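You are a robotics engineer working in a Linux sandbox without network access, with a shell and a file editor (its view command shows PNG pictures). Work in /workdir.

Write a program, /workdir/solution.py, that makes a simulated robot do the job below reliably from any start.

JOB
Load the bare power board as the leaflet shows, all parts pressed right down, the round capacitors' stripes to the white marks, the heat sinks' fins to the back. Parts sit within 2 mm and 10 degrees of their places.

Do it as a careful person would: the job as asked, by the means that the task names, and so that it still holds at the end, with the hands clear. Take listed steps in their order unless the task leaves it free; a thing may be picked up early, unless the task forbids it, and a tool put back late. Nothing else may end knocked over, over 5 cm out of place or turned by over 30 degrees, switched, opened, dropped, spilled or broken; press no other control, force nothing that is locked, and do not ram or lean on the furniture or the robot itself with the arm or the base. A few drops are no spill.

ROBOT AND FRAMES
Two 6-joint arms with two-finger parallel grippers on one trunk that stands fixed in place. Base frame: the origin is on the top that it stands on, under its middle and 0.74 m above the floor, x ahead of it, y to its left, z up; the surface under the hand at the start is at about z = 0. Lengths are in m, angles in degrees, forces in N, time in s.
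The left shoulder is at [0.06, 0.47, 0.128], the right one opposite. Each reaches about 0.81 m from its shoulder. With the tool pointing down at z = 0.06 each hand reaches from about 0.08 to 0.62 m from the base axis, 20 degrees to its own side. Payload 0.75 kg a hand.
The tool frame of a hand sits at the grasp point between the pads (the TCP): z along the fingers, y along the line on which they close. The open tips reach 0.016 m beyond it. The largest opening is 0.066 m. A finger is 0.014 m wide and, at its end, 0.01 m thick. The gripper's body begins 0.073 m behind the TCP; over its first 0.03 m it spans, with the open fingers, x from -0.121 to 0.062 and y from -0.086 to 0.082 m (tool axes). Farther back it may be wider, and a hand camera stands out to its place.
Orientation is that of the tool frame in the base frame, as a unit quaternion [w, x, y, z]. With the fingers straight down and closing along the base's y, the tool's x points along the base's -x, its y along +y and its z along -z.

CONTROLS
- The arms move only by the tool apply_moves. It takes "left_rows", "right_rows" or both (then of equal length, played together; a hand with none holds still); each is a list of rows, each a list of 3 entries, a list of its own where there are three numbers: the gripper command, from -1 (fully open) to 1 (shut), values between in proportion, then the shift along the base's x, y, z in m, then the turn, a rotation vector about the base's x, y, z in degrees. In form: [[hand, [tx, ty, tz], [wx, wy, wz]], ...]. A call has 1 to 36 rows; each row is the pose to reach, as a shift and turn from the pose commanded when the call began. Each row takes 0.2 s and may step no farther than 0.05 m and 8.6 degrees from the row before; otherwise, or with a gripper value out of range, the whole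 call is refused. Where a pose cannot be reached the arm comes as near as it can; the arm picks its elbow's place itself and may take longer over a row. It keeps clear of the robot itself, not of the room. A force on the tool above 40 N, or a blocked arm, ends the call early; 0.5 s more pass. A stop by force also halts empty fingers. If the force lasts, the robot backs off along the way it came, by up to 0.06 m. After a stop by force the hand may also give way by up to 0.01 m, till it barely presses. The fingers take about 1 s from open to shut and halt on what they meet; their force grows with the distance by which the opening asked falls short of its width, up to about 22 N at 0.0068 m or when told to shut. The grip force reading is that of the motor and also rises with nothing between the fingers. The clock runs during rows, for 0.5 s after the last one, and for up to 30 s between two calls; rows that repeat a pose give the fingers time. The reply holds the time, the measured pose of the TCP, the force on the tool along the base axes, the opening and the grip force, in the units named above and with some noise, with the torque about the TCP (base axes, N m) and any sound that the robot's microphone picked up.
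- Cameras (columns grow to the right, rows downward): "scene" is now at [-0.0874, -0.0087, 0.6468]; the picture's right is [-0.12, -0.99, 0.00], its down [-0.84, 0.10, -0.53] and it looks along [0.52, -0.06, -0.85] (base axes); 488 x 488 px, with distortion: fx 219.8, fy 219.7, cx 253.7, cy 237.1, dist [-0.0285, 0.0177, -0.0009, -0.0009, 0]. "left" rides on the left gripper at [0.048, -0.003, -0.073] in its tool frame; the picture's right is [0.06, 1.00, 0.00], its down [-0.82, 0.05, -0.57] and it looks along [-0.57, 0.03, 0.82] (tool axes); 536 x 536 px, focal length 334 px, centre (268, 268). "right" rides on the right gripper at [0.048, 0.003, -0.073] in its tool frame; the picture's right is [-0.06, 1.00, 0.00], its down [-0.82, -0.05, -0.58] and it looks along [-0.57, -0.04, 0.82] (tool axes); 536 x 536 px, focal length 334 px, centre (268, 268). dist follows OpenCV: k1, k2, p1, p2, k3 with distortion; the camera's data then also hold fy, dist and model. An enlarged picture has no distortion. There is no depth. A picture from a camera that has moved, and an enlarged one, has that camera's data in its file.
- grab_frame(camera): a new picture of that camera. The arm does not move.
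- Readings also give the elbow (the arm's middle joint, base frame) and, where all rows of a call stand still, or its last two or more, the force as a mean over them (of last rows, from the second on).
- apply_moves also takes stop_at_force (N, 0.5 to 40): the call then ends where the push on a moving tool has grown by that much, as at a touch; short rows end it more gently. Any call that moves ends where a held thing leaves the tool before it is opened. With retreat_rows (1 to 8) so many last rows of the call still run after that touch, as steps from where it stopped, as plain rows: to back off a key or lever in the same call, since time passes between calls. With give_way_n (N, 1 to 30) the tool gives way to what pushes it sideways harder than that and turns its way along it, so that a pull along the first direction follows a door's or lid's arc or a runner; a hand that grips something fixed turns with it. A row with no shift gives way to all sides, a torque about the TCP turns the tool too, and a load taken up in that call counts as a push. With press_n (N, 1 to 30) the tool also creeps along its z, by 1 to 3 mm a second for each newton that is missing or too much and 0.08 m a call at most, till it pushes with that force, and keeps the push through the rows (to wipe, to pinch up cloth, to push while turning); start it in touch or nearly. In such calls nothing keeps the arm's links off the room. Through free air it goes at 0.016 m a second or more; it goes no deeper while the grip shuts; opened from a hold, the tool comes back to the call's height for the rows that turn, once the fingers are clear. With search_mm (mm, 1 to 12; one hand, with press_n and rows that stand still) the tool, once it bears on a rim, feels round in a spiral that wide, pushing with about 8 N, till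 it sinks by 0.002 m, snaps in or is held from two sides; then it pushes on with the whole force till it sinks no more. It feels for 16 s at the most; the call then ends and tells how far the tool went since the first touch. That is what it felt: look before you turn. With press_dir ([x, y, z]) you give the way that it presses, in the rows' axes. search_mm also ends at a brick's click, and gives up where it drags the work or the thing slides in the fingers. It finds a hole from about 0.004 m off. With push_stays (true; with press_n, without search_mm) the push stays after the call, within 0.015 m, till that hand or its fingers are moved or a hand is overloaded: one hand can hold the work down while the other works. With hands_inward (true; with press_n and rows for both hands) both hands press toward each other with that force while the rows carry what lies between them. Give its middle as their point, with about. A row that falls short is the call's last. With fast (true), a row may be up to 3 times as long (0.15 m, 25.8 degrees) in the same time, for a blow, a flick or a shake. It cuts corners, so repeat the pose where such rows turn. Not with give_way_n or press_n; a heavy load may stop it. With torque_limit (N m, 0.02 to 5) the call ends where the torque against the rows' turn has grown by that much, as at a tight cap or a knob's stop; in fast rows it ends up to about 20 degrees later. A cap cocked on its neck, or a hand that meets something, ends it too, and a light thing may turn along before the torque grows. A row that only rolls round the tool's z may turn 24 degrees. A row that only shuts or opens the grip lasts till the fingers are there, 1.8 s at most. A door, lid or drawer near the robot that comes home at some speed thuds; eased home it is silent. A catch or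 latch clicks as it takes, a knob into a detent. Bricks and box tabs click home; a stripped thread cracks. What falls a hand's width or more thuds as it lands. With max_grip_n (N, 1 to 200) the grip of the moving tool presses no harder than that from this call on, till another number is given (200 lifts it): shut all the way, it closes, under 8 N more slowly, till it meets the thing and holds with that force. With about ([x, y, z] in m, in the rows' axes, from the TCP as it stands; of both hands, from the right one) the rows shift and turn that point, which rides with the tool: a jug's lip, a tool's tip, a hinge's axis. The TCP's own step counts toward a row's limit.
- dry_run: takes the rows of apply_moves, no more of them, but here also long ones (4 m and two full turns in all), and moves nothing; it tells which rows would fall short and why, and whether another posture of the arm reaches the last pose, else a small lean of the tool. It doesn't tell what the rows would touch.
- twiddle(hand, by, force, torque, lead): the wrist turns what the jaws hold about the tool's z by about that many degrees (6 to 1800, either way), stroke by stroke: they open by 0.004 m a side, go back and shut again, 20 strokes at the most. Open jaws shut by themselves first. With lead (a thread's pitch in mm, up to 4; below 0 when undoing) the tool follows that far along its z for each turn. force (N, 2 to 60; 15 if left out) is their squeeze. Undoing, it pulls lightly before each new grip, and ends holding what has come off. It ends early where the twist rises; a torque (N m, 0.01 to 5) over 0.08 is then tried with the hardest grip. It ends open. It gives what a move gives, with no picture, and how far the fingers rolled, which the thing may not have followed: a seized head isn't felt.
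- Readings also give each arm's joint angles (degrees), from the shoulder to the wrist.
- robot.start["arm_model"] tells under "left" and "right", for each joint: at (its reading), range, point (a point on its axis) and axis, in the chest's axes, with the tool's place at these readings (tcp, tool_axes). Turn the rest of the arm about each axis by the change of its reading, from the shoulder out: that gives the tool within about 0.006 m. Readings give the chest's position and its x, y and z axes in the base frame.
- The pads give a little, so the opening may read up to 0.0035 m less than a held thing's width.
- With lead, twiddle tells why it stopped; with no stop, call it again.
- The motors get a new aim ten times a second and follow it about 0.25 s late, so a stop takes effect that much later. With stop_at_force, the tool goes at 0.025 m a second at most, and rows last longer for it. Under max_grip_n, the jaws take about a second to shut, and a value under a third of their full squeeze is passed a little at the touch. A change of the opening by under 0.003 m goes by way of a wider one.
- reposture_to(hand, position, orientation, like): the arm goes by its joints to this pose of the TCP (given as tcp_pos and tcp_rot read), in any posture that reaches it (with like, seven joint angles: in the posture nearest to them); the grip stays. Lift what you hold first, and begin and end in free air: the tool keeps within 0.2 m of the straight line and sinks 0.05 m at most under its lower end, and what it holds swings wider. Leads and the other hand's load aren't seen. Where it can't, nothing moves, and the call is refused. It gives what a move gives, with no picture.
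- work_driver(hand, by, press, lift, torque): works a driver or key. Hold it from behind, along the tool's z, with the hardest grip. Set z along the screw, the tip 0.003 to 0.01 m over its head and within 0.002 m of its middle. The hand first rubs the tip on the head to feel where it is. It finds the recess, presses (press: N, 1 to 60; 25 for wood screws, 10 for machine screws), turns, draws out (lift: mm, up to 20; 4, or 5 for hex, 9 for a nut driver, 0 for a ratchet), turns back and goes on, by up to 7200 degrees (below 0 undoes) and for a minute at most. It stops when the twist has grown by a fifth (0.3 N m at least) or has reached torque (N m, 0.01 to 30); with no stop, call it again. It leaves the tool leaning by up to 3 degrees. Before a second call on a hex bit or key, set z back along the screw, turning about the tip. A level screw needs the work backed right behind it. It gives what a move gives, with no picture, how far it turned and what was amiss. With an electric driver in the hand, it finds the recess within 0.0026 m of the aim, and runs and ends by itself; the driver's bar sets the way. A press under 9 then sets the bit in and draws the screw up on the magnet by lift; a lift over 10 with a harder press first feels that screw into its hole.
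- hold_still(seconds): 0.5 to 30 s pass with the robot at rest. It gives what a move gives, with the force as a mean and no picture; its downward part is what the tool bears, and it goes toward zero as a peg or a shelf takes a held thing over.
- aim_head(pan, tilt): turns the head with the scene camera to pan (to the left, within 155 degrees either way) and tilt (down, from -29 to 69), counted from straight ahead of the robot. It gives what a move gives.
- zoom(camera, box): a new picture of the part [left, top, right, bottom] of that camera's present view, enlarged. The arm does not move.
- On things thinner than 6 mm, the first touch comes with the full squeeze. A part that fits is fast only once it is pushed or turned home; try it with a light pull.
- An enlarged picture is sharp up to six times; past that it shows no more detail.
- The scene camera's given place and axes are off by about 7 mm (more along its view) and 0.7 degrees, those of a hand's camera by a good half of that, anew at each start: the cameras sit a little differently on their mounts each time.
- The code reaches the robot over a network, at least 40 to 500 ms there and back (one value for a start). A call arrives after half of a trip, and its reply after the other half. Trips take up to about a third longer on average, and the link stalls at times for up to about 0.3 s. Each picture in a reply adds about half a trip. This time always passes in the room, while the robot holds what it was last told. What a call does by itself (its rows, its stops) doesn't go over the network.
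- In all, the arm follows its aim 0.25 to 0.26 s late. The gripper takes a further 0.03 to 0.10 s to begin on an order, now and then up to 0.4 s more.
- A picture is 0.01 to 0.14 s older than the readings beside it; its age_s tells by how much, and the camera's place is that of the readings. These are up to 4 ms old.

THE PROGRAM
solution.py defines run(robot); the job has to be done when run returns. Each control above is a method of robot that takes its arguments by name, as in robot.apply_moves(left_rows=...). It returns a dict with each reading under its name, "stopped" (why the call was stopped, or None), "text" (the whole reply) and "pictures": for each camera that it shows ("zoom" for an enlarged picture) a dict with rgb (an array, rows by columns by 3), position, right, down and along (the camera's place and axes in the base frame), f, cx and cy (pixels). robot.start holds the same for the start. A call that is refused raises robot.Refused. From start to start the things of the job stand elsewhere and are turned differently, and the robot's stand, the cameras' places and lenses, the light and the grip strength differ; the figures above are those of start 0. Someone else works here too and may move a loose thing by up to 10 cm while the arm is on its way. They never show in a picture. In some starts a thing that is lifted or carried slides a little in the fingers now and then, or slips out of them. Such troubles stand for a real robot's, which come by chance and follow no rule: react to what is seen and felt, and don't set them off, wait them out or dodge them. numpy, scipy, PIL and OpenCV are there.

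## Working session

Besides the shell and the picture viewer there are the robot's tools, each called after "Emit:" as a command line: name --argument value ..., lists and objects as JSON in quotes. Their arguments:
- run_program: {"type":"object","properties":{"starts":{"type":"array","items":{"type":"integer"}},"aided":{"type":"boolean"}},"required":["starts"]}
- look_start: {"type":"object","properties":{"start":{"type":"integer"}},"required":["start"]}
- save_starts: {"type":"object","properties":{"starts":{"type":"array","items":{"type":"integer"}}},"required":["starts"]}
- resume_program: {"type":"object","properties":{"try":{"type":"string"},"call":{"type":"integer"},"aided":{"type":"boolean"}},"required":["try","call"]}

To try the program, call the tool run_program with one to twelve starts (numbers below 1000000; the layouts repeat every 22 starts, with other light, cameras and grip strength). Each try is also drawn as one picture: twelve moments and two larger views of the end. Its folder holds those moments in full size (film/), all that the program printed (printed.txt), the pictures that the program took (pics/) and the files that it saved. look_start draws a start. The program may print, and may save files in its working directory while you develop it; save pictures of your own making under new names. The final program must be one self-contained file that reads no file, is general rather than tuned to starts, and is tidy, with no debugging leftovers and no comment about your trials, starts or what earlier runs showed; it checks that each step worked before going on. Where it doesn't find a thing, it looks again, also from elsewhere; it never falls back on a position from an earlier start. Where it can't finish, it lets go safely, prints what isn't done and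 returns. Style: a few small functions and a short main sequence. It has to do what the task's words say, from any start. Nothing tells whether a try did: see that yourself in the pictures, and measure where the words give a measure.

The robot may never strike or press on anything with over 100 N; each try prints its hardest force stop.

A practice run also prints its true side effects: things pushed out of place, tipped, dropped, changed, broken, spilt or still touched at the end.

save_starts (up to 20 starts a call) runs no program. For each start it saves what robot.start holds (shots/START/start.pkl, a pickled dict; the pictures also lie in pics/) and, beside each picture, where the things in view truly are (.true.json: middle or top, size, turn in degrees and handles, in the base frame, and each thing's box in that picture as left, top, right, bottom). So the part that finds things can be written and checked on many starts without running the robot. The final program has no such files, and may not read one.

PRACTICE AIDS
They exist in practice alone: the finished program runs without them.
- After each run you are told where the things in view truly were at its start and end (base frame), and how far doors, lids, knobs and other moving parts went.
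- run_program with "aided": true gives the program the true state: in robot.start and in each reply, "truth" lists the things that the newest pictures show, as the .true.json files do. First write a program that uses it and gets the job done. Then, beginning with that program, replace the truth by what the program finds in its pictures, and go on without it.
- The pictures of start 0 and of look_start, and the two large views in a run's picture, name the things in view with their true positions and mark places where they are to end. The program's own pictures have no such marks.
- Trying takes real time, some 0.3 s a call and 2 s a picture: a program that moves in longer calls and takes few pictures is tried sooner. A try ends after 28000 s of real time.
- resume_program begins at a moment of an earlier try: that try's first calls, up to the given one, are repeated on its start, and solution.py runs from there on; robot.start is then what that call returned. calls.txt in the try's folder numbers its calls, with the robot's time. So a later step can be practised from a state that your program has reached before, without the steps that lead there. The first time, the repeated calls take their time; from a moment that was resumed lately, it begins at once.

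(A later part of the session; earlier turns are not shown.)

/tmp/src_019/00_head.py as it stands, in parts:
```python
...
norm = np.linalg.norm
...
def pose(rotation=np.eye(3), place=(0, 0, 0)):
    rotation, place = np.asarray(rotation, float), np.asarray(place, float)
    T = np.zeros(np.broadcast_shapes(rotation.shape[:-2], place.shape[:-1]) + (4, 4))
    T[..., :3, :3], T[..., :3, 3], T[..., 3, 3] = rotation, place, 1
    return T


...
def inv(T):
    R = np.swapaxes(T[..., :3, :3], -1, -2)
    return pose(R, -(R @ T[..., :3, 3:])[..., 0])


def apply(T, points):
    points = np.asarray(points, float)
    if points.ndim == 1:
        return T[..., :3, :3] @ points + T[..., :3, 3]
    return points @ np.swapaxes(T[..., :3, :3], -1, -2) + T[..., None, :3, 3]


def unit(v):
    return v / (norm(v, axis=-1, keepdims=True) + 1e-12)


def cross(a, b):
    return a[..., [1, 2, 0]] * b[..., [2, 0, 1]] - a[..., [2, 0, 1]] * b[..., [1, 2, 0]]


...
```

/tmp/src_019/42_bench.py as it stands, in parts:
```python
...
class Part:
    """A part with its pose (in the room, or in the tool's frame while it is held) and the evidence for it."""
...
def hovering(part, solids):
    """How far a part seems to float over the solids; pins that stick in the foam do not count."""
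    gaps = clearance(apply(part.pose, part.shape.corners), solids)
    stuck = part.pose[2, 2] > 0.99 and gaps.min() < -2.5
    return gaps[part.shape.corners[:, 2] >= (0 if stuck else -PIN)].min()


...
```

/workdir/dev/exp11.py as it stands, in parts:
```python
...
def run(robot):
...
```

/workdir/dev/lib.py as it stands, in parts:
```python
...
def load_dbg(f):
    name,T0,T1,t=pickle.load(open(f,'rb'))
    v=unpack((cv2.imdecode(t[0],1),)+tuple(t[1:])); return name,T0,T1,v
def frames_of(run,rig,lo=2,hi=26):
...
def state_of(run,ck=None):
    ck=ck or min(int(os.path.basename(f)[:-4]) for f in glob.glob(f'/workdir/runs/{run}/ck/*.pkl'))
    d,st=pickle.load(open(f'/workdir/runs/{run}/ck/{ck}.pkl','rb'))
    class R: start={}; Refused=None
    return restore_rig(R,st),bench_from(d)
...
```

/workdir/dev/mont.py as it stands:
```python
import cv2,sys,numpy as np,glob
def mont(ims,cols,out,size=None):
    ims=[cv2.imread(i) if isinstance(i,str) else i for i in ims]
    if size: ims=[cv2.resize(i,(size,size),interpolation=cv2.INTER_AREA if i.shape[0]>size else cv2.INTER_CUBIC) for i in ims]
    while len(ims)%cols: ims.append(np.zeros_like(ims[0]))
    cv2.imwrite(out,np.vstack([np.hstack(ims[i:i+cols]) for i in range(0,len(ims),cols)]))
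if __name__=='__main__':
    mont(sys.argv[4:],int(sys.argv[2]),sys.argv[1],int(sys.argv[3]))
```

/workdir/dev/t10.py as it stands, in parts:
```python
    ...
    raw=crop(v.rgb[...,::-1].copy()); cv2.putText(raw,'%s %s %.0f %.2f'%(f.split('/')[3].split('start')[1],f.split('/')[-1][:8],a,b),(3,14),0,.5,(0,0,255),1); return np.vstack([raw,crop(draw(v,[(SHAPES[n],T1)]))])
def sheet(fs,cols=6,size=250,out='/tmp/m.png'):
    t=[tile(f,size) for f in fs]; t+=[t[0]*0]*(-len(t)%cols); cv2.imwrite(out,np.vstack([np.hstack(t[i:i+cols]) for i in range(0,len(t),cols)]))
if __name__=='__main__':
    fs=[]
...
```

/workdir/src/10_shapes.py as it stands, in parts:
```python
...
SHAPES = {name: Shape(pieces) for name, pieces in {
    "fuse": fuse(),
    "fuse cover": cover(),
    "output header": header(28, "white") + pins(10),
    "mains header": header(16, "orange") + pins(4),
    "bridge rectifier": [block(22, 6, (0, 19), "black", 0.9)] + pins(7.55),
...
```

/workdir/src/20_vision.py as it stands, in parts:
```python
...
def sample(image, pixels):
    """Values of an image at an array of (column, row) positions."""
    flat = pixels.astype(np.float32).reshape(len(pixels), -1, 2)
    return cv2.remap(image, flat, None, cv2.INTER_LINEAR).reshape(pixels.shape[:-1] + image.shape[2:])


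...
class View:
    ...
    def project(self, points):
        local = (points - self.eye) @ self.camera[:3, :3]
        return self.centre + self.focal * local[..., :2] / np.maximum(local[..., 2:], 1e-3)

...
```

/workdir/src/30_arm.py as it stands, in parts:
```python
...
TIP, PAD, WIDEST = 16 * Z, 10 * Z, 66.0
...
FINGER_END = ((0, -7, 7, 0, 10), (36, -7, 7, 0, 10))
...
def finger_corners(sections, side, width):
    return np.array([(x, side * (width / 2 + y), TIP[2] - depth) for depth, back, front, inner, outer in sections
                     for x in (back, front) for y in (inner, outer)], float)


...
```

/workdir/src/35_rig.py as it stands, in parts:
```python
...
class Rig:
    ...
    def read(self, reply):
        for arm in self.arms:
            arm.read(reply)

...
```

View /workdir/runs/025_start9/film.png

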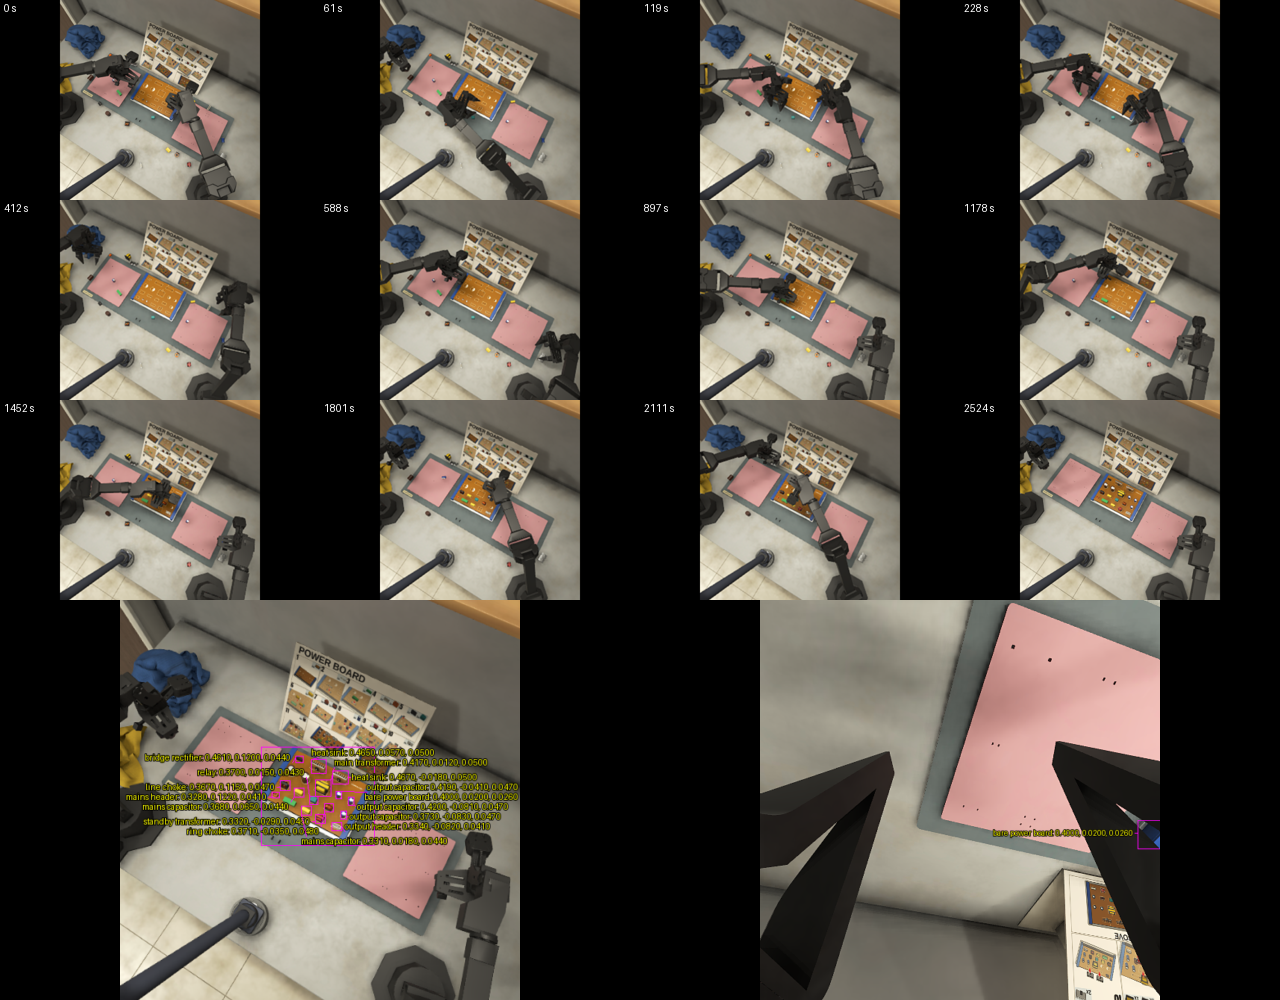

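```bash
cd /workdir; for s in 2 4 5 13 16 17; do echo "== $s"; grep -B3 "did not get round" runs/025_start$s/log.txt | grep -E "reached|again" | grep -v "trying" | cut -c1-150; done
```

```text
== 2
1024 2111 reached (-0.9 0.6 -7.4) (1.0 -0.2 3.4)
1038 2149 reached (-0.1 -0.0 -6.4) (0.9 -0.2 3.7)
1052 2188 reached (0.7 0.6 -13.9) (-0.3 0.4 2.9)
1067 2228 reached (-0.9 -0.4 -7.1) (1.8 -0.3 3.1)
1081 2264 reached (0.1 -0.2 -5.9) (1.8 0.3 2.5)
== 4
186 627 again fuse 39 0.79 at (170.7 189.5 2.7) moved (0.9 -0.4 0.3) (0.2 0.0 0.6)
190 634 reached (-0.1 -0.3 -8.4) (-5.2 10.2 37.9)
385 1047 again bridge rectifier 51 0.82 at (375.1 597.9 4.3) moved (0.1 0.1 0.0) (0.1 -0.1 -0.4)
391 1056 reached (-4.9 0.8 -0.6) (-4.5 -0.7 2.3)
459 1241 again bridge rectifier 25 0.81 at (260.2 -159.8 127.8) moved (1.1 -0.5 0.7) (-0.0 0.3 0.2)
463 1249 reached (-2.6 2.0 -1.5) (-1.5 7.4 -2.3)
== 5
420 897 again mains header 38 0.72 at (408.4 142.6 46.7) moved (1.5 -1.1 0.5) (-0.1 0.3 0.1)
424 902 reached (-0.3 4.2 -5.1) (1.3 1.4 7.7)
443 943 again mains header 35 0.69 at (408.5 142.4 46.6) moved (1.1 1.0 -0.2) (-0.2 -0.0 0.1)
447 948 reached (0.7 4.0 -5.6) (2.3 -0.4 8.3)
454 964 again bridge rectifier 56 0.84 at (503.2 353.2 10.5) moved (0.4 -0.0 0.1) (-0.2 0.1 -0.1)
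460 970 reached (-4.5 -2.1 -6.5) (2.9 0.3 11.8)
467 986 again bridge rectifier 56 0.84 at (502.8 353.1 11.0) moved (0.2 -0.1 -0.0) (-0.4 0.2 -0.0)
471 990 reached (-1.6 -2.0 -4.7) (2.3 0.4 9.5)
478 1007 again bridge rectifier 58 0.86 at (503.1 353.2 10.8) moved (0.1 -0.0 0.0) (-0.3 0.2 -0.0)
482 1012 reached (-0.4 -1.5 -4.3) (0.3 0.7 8.0)
489 1030 again bridge rectifier 59 0.86 at (503.1 353.1 10.6) moved (0.2 -0.2 -0.0) (-0.3 0.2 0.2)
493 1035 reached (-0.6 -0.8 -4.3) (-5.5 3.5 7.3)
500 1054 again bridge rectifier 58 0.85 at (503.2 353.3 10.6) moved (0.2 0.1 0.0) (-0.3 0.1 0.2)
504 1058 reached (-1.3 -0.6 -4.9) (-1.4 0.8 10.4)
947 1518 again relay 48 0.81 at (338.3 158.9 128.4) moved (-1.0 -0.6 0.3) (-0.0 0.0 0.2)
953 1526 reached (-10.5 3.3 -10.3) (5.4 1.6 5.0)
1083 1731 again ring choke 44 0.55 at (167.0 39.2 6.7) moved (-0.1 0.4 0.1) (0.2 1.0 -0.3)
1089 1738 reached (-1.3 -0.9 -3.2) (-2.1 -0.7 9.6)
1097 1767 again ring choke 43 0.54 at (166.8 39.4 6.7) moved (-0.0 0.7 0.2) (-0.3 -0.1 -0.1)
1102 1772 reached (-0.4 -1.3 -6.8) (-0.7 -1.5 16.8)
1384 2261 again standby transformer 62 0.69 at (261.4 -235.6 132.5) moved (-0.2 0.6 -0.6) (-0.3 0.3 -0.4)
1390 2269 reached (-1.4 2.2 -1.7) (-1.4 6.8 0.2)
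1495 2465 again heat sink 104 0.71 at (198.9 -360.6 15.0) moved (0.1 -0.0 -0.0) (-1.9 -0.7 0.2)
1501 2472 reached (-2.7 0.7 -2.7) (4.4 -1.9 7.9)
== 13
1201 2359 again reservoir capacitor 76 0.75 at (261.0 243.5 128.4) moved (0.1 1.6 0.7) (-0.6 0.9 0.2)
1207 2367 reached (-0.9 6.6 -18.2) (-1.9 -6.8 8.8)
== 16
184 511 again fuse 30 0.69 at (223.4 32.7 11.5) moved (-0.0 -0.2 0.0) (0.0 0.1 -0.1)
188 516 reached (-0.7 -0.9 -7.1) (-1.2 2.0 17.7)
195 532 again fuse 34 0.73 at (223.5 32.2 11.2) moved (-0.3 -0.3 -0.0) (0.1 0.2 -0.1)
199 536 reached (-0.8 -1.0 -7.4) (-1.1 1.6 19.1)
206 552 again fuse 42 0.82 at (224.1 32.1 11.1) moved (0.4 0.0 0.1) (-0.1 -0.1 -0.0)
210 557 reached (-0.4 -0.7 -8.1) (-2.8 6.1 19.8)
217 574 again fuse 30 0.69 at (223.8 32.5 11.6) moved (0.2 0.2 -0.0) (-0.0 -0.0 0.2)
221 579 reached (0.9 0.8 -8.1) (-3.8 7.4 20.2)
228 595 again fuse 31 0.71 at (223.6 32.1 12.3) moved (-0.2 -0.8 0.1) (0.3 0.2 0.8)
232 599 reached (-0.9 -0.1 -6.2) (-0.4 1.0 15.1)
428 951 again bridge rectifier 36 0.69 at (192.3 303.4 8.2) moved (0.5 0.1 0.0) (-0.1 -0.1 -0.1)
432 956 reached (-0.7 -1.3 -6.3) (2.1 2.6 34.4)
439 977 again bridge rectifier 35 0.68 at (192.3 303.5 8.6) moved (0.6 0.1 0.0) (-0.1 -0.1 0.2)
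444 983 reached (-0.3 -1.8 -5.8) (0.7 2.5 37.5)
451 1004 again bridge rectifier 34 0.68 at (192.1 303.6 8.6) moved (0.6 -0.1 0.0) (-0.2 -0.1 0.7)
457 1011 reached (-0.8 -1.8 -5.7) (0.9 2.3 34.3)
464 1032 again bridge rectifier 33 0.67 at (192.2 303.3 8.5) moved (0.8 -0.3 0.0) (-0.1 -0.1 0.6)
468 1036 reached (-1.2 -1.0 -6.1) (2.6 2.8 31.5)
475 1058 again bridge rectifier 29 0.64 at (192.3 303.8 9.2) moved (0.7 0.0 0.0) (0.0 -0.1 0.3)
479 1063 reached (-0.6 0.3 -5.3) (2.8 3.0 26.9)
== 17
244 592 again fuse cover 110 0.84 at (264.8 246.2 164.2) moved (2.2 -0.7 0.6) (0.6 0.1 -5.3)
250 598 reached (-2.9 1.0 -1.6) (-1.8 -12.7 -1.2)
```

```bash
cd /workdir/dev; cat > show.py <<'E'
"""show.py out size cols run:call[:kind] ... : the fit pictures logged at these calls"""
from lib import *
import re
def index(run):
    out=[]; k=0
    fs=sorted(glob.glob(f'/workdir/runs/{run}/dbg/*.jpg')); it=iter(fs)
    for l in open(f'/workdir/runs/{run}/log.txt'):
        m=re.match(r'(\d+) \d+ (spot|first|examine|again|inspect|other way|seated) [a-z ]+ -?\d+ [\d.]+ at',l)
        if m:
            for _ in range(2 if m[2]=='examine' else 1):
                f=next(it,None)
                while f and not f.endswith(m[2]+'.jpg'): f=next(it,None)
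                if f: out.append((int(m[1]),m[2],f))
    return out
def files(specs):
    fs=[]
    for s in specs:
        run,call,*kind=s.split(':'); lo,_,hi=call.partition('-'); run=run.replace('s','_start')
        fs+=[f for c,k,f in index(run) if int(lo)<=c<=int(hi or lo) and (not kind or k.startswith(tuple(kind[0].split(','))))]
    return fs
if __name__=='__main__':
    size,cols=int(sys.argv[1]),int(sys.argv[2]); t=[]
    for f in files(sys.argv[3:]):
        im=cv2.resize(cv2.imread(f),(size,size),interpolation=cv2.INTER_AREA); cv2.putText(im,f.split('/')[3].split('start')[1],(3,size-6),0,.6,(0,0,255),2); t.append(im)
    t+=[t[0]*0]*(-len(t)%cols); cv2.imwrite('/tmp/m.png',np.vstack([np.hstack(t[i:i+cols]) for i in range(0,len(t),cols)]))
E
python3 show.py 375 4 025s16:184 025s16:428 025s5:454 025s4:186 025s4:385 025s5:420 025s5:1083 025s2:1015-1024; sed -n '/^1010 /,/^1038 /p' ../runs/025_start2/log.txt | cut -c1-170 | head -30
```

```text
1010 2072 top press left (-0.5 0.1 0.0) (0.6 -0.7 13.8)
RESULT reservoir capacitor True 2075 100
1012 2075 checkpoint ==== filled 18 loose 10 cpu 778 rss 240 wall 18:15
1014 2078 first reservoir capacitor 35 0.64 at (157.4 353.6 9.9) moved (-0.7 -0.0 -2.9) (-59.2 159.7 41.1)
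1016 2088 examine reservoir capacitor 125 0.70 at (158.1 353.4 12.1) moved (0.7 -0.1 2.2) (59.4 -161.5 -35.4)
     truth (368.0 113.0 52.0) minus belief (209.9 -240.4 39.9)  yaw -87.0 tilt 0
1016 2088 pick reservoir capacitor 11.82 left (-0.2 1.0 0.0) (-1.0 -0.2 0.0) (0.2 -0.9 0.5) (-0.3 1.7 2.7)
1018 2103 again reservoir capacitor 43 0.75 at (158.2 353.9 12.1) moved (0.1 0.4 -0.1) (-0.1 0.3 -0.3)
     truth (368.0 113.0 52.0) minus belief (209.8 -240.9 39.9)  yaw -87.0 tilt 0
1019 2106 reply None ["left hand out of reach, approached as far as the arm can: row 3 (row 3: the arm would meet the robot's body; short by 0.007 m and 0.0 degrees)"]
1024 2111 reached (-0.9 0.6 -7.4) (1.0 -0.2 3.4)
the fingers did not get round the reservoir capacitor; trying again
1024 2111 checkpoint ==== filled 18 loose 10 cpu 797 rss 240 wall 18:16
1026 2114 missed left (3.9 1.9 6.7) (-15.0 -5.7 131.5 -19.7 92.9 -37.0) (-15.5 -5.1 132.6 -20.1 91.5 -36.7)
1028 2115 first reservoir capacitor 32 0.64 at (157.5 353.6 10.0) moved (-0.6 -0.3 -2.0) (-58.6 160.9 36.1)
1030 2125 examine reservoir capacitor 134 0.73 at (158.1 353.6 11.9) moved (0.6 0.0 1.8) (59.0 -160.6 -39.4)
     truth (368.0 113.0 52.0) minus belief (209.9 -240.6 40.1)  yaw -87.0 tilt 0
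1030 2125 pick reservoir capacitor 12.85 left (-0.2 1.0 0.0) (-1.0 -0.2 0.0) (0.2 -0.8 0.5) (-0.4 1.7 2.7)
1032 2142 again reservoir capacitor 44 0.77 at (158.0 353.9 11.9) moved (-0.1 0.3 0.0) (-0.0 0.4 -0.1)
     truth (368.0 113.0 52.0) minus belief (210.0 -240.9 40.1)  yaw -87.0 tilt 0
1033 2144 reply None ["left hand out of reach, approached as far as the arm can: row 3 (row 3: the arm would meet the robot's body; short by 0.007 m and 0.0 degrees)"]
1038 2149 reached (-0.1 -0.0 -6.4) (0.9 -0.2 3.7)
```

View /tmp/m.png

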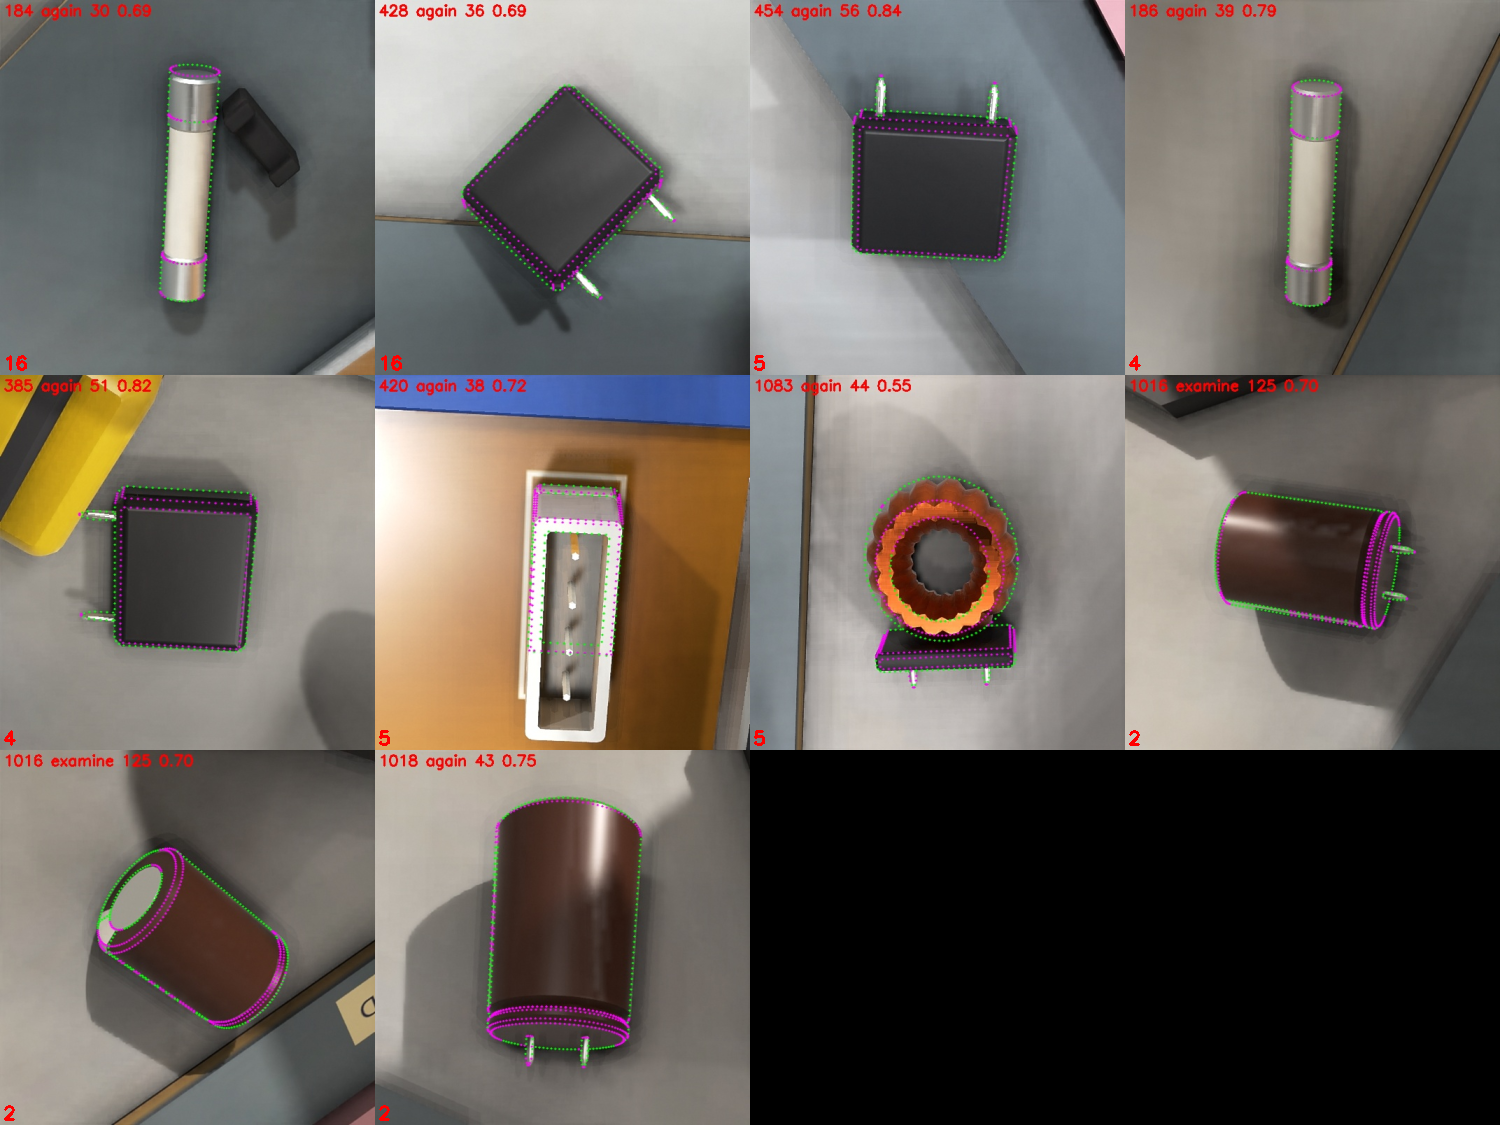

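```bash
cd /workdir/dev; grep -h furniture ../runs/025*/log.txt | paste -s; cat > t11.py <<'E'
from lib import *
out=[]
for run in ('025_start16','025_start5','025_start4'):
    rig,b=state_of(run); V=frames_of(run,rig,2,60); m=b.mat[:2,3]
    xs,ys=np.meshgrid(np.arange(200,-200,-.75),np.arange(500,-500,-.75),indexing='ij'); P=np.stack([xs+m[0],ys+m[1],xs*0+7],-1)
    best=np.full(xs.shape,-1.); im=np.zeros(xs.shape+(3,),np.uint8)
    for v in V[15:]:
        px=v.project(P); ok=((px>3)&(px<532)).all(-1)&(px[...,1]<300); d=P-v.eye; w=ok*(-d[...,2]/norm(d,axis=-1))**3/norm(d,axis=-1)
        s=sample(v.rgb,px); k=(w>best)&ok; im[k]=s[k]; best[k]=w[k]
    im=im[...,::-1].copy(); f=lambda x,y:(int((500-y)/.75),int((200-x)/.75))
    for y in range(-450,451,30):
        for x in (-160,160): cv2.circle(im,f(x,y),1,(0,0,255),-1)
    for x in range(-160,161,20):
        for y in (-450,450): cv2.circle(im,f(x,y),1,(0,0,255),-1)
    for x in range(-125,126,25):
        for y in (-420,-180,180,420): cv2.circle(im,f(x,y),1,(0,255,0),-1)
    out.append(im)
cv2.imwrite('/tmp/m.png',np.vstack(out))
E
python3 t11.py
```

```text
40 86 furniture (303.0 66.8) 11	41 87 furniture (358.6 16.0) 1	40 80 furniture (351.0 16.9) -1	41 86 furniture (354.0 12.8) -1	40 102 furniture (345.6 115.7) -2	41 85 furniture (350.2 19.1) 1	40 91 furniture (341.0 16.2) 19
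```

View /tmp/m.png

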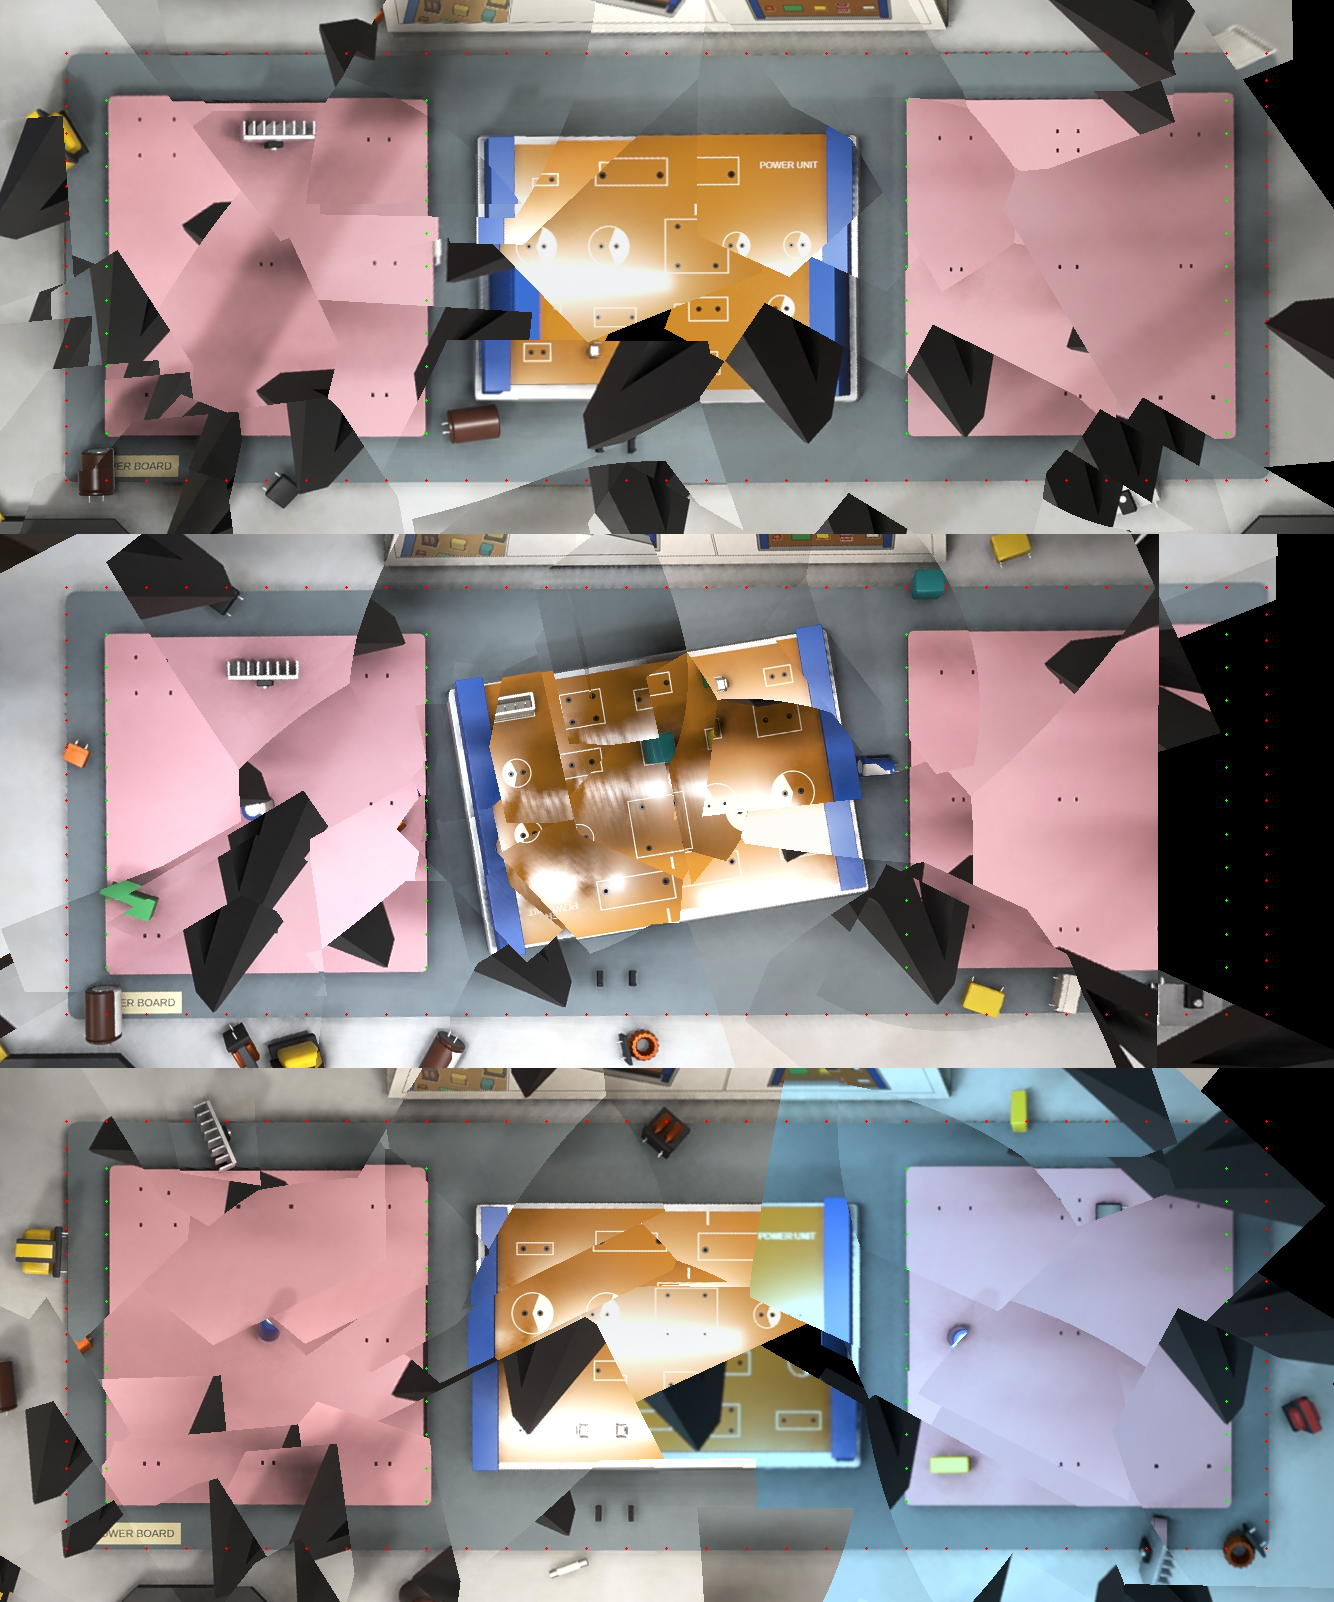

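```bash
cd /workdir/dev; cat > t12.py <<'E'
from show import *
out=[]
for spec in sys.argv[1:]:
    run,call=spec.split(':'); run=run.replace('s','_start'); call=int(call); L=open(f'/workdir/runs/{run}/log.txt').read().split('\n')
    pk_=[l for l in L if re.match(r'\d+ \d+ pick ',l) and int(l.split()[0])<=call][-1]; print(pk_)
    v3=[np.array(x.split(),float) for x in re.findall(r'\(([-\d. ]+)\)',pk_)]; y,z,pad=unit(v3[1]),unit(v3[2]),v3[3]; y=unit(y-z*(y@z)); H=pose(np.stack([cross(y,z),y,z],1),pad-z*PAD[2])
    ck=max(int(os.path.basename(f)[:-4]) for f in glob.glob(f'/workdir/runs/{run}/ck/*.pkl') if int(os.path.basename(f)[:-4])<=call); rig,b=state_of(run,ck)
    name,T0,T1,v=load_dbg(files([spec+':again'])[0][:-4]+'.pkl'); sh=SHAPES[name]; G=T1@H; c=apply(inv(H),sh.corners); span=2*abs(c[:,1]).max()
    print('  tool z',G[:3,2],'y',G[:3,1],'span',span,'part z',apply(T1,sh.corners)[:,2].min().round(1),apply(T1,sh.corners)[:,2].max().round(1),'hover',hovering(Part(name,T1),b.furniture))
    im=v.rgb[...,::-1].copy()
    for side in(-1,1):
        for slack,col in((2,(0,255,0)),(5,(0,255,255))):
            pts=apply(G,finger_corners(FINGER_END[:1],side,span+2*slack)); cv2.polylines(im,[v.project(pts[[0,1,3,2]]).astype(np.int32)],True,col,1)
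        print('   tip z',pts[:,2].round(1),'mat x',(pts[:,0]-b.mat[0,3]).round(1))
    for x in(-160,160):
        for z,col in((7,(0,0,255)),(0,(255,0,0))):
            for p in v.project(apply(b.mat,[(x,y,z) for y in range(-450,450,2)])):
                if abs(p).max()<2000: cv2.circle(im,tuple(p.astype(int)),1,col,-1)
    out.append(cv2.resize(im,(500,500)))
out+=[out[0]*0]*(-len(out)%3); cv2.imwrite('/tmp/m.png',np.vstack([np.hstack(out[i:i+3]) for i in range(0,len(out),3)]))
E
python3 t12.py 025s16:428 025s5:454 025s4:186 025s5:1097 025s5:1495 025s4:385
```

```text
386 882 pick mains header 11.72 right (-0.0 -1.0 -0.0) (1.0 -0.0 0.0) (0.0 1.0 -0.0) (-0.0 -3.5 -1.5)
  tool z [ 0.38  0.02 -0.93] y [-0.71  0.64 -0.28] span 21.999999999978 part z 0.4 16.0 hover 0.3637995
   tip z [15.  17.7 11.3 14.1] mat x [-143.3 -136.2 -151.6 -144.5]
   tip z [ 6.1  3.3  2.5 -0.3] mat x [-166.1 -173.2 -174.4 -181.5]
452 959 pick bridge rectifier 8.79 left (0.0 1.0 0.0) (1.0 -0.0 0.0) (-0.0 -1.0 0.0) (-0.0 5.0 9.5)
  tool z [-0.01  0.01 -1.  ] y [-0.81  0.59  0.02] span 21.999999999978 part z 7.4 13.7 hover 0.36479044
   tip z [9.3 9.2 9.3 9.1] mat x [170.  178.1 161.8 169.9]
   tip z [ 9.8 10.   9.8  9.9] mat x [144.2 136.1 135.9 127.8]Traceback (most recent call last):
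  File "/workdir/dev/t12.py", line 5, in <module>
    pk_=[l for l in L if re.match(r'\d+ \d+ pick ',l) and int(l.split()[0])<=call][-1]; print(pk_)
        ~~~~~~~~~~~~~~~~~~~~~~~~~~~~~~~~~~~~~~~~~~~~~~~~~~~~~~~~~~~~~~~~~~~~~~~~~~^^^^
IndexError: list index out of range
```

View /tmp/m.png

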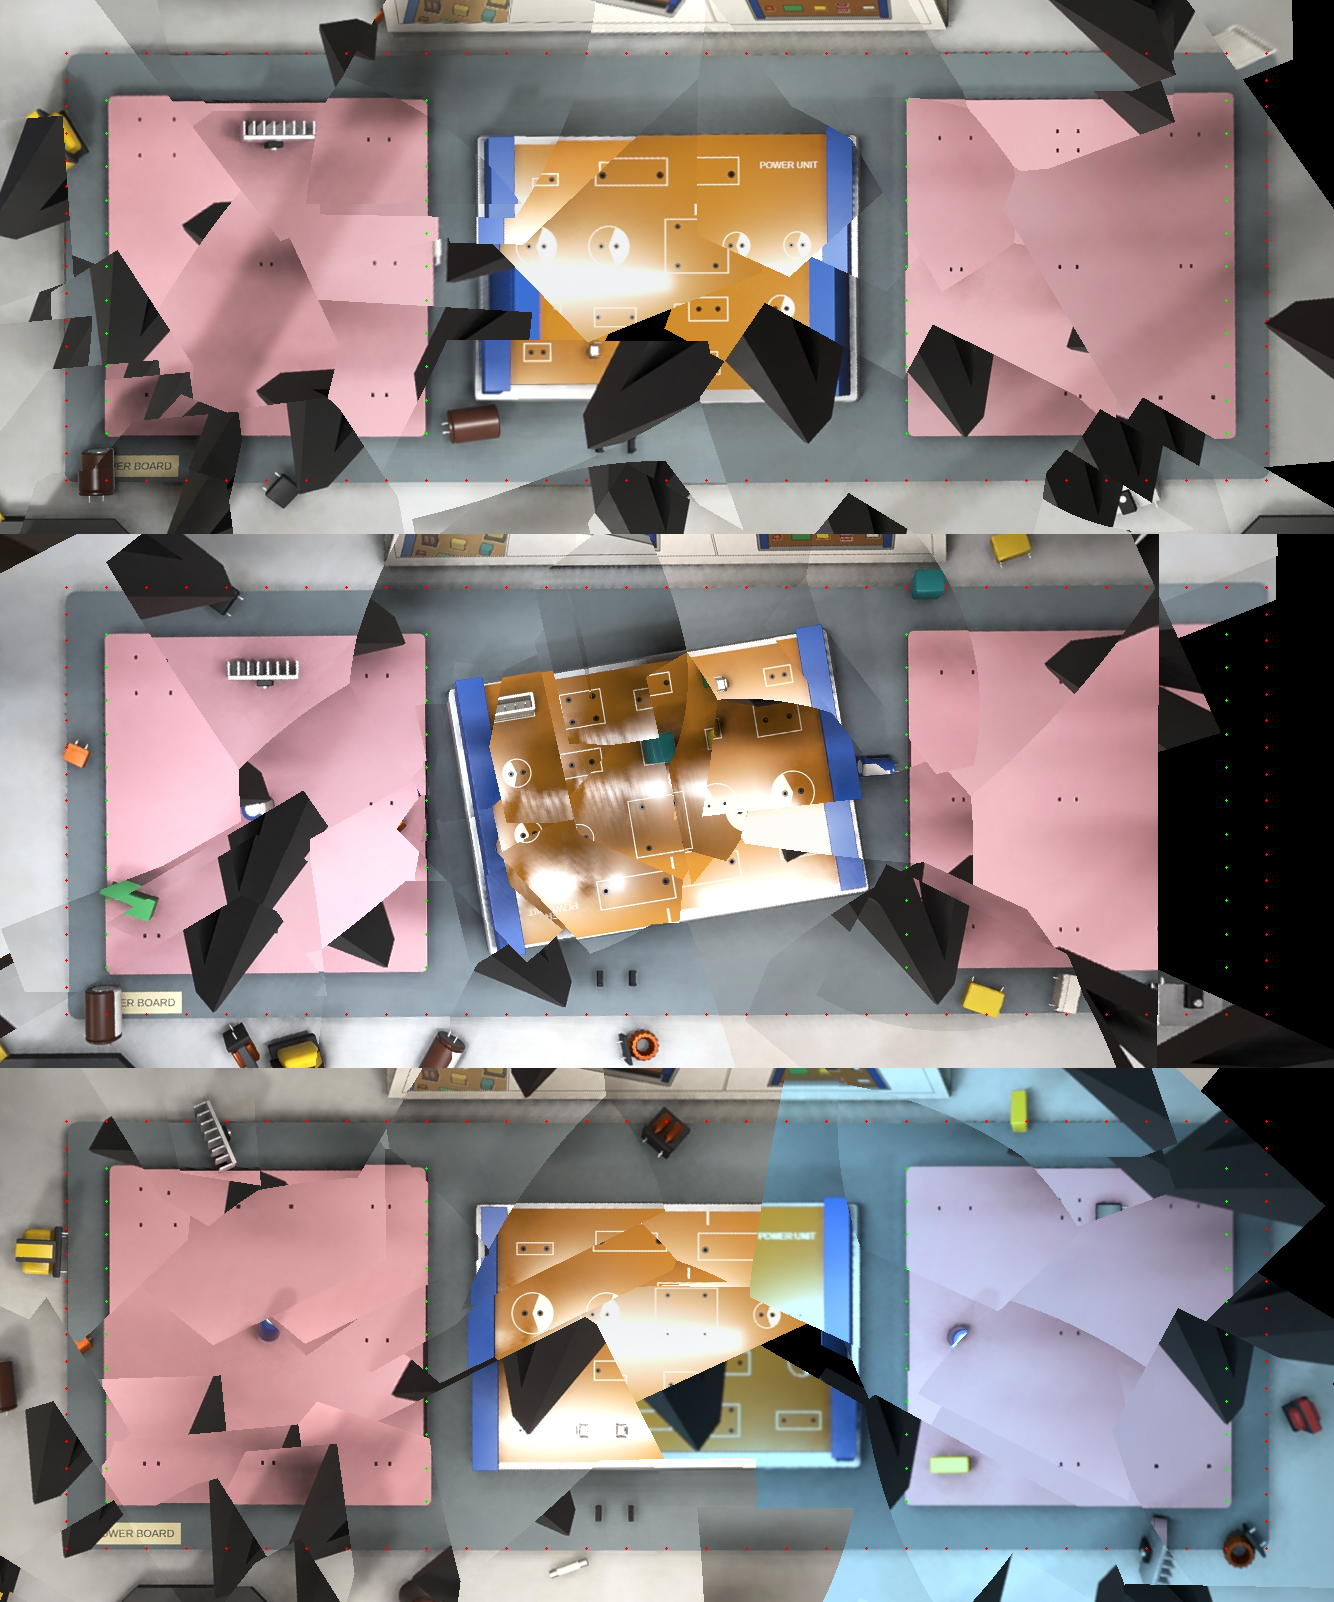

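```bash
cd /workdir; ls; wc -l src/* dev/*.py | tail -60; ls runs | tail -20
```

```text
dev
pics
runs
shots
solution.py
src
start0
    29 dev/exp1.py
    21 dev/exp10.py
    12 dev/exp11.py
    23 dev/exp2.py
    29 dev/exp3.py
     7 dev/exp4.py
    36 dev/exp5.py
    26 dev/exp6.py
    59 dev/exp7.py
    60 dev/exp8.py
     9 dev/exp9.py
    32 dev/fake.py
    81 dev/harness.py
    25 dev/kin0.py
    75 dev/lay.py
    50 dev/lib.py
     8 dev/mont.py
    19 dev/seats.py
    25 dev/show.py
    85 dev/sim.py
    11 dev/st2.py
    30 dev/stiff.py
    13 dev/t1.py
    23 dev/t10.py
    18 dev/t11.py
    20 dev/t12.py
    14 dev/t2.py
    14 dev/t3.py
    32 dev/t4.py
    15 dev/t5.py
     9 dev/t6.py
     8 dev/t7.py
    10 dev/t8.py
    27 dev/t9.py
    10 dev/t_board.py
    16 dev/t_clip.py
     5 dev/t_cls.py
    13 dev/t_cls2.py
     9 dev/t_cov.py
     6 dev/t_cov2.py
     5 dev/t_creep.py
    13 dev/t_creep2.py
    50 dev/t_dims.py
    24 dev/t_fit.py
    19 dev/t_fix.py
    10 dev/t_follow.py
    20 dev/t_joint.py
    51 dev/t_joint2.py
    16 dev/t_lea.py
    19 dev/t_over.py
    29 dev/t_plan.py
    12 dev/t_prof.py
    14 dev/t_raw.py
    24 dev/t_self.py
    19 dev/t_short.py
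    14 dev/t_spots.py
     5 dev/t_stripe.py
    12 dev/t_sur.py
     4 dev/t_x.py
  3750 total
019_start12
019_start13
019_start19
019_start3
019_start5
019_start6
019_start7
020_start7
021_start7
022_start7
023_start7
024_start3
025_start13
025_start16
025_start17
025_start2
025_start3
025_start4
025_start5
025_start9
```

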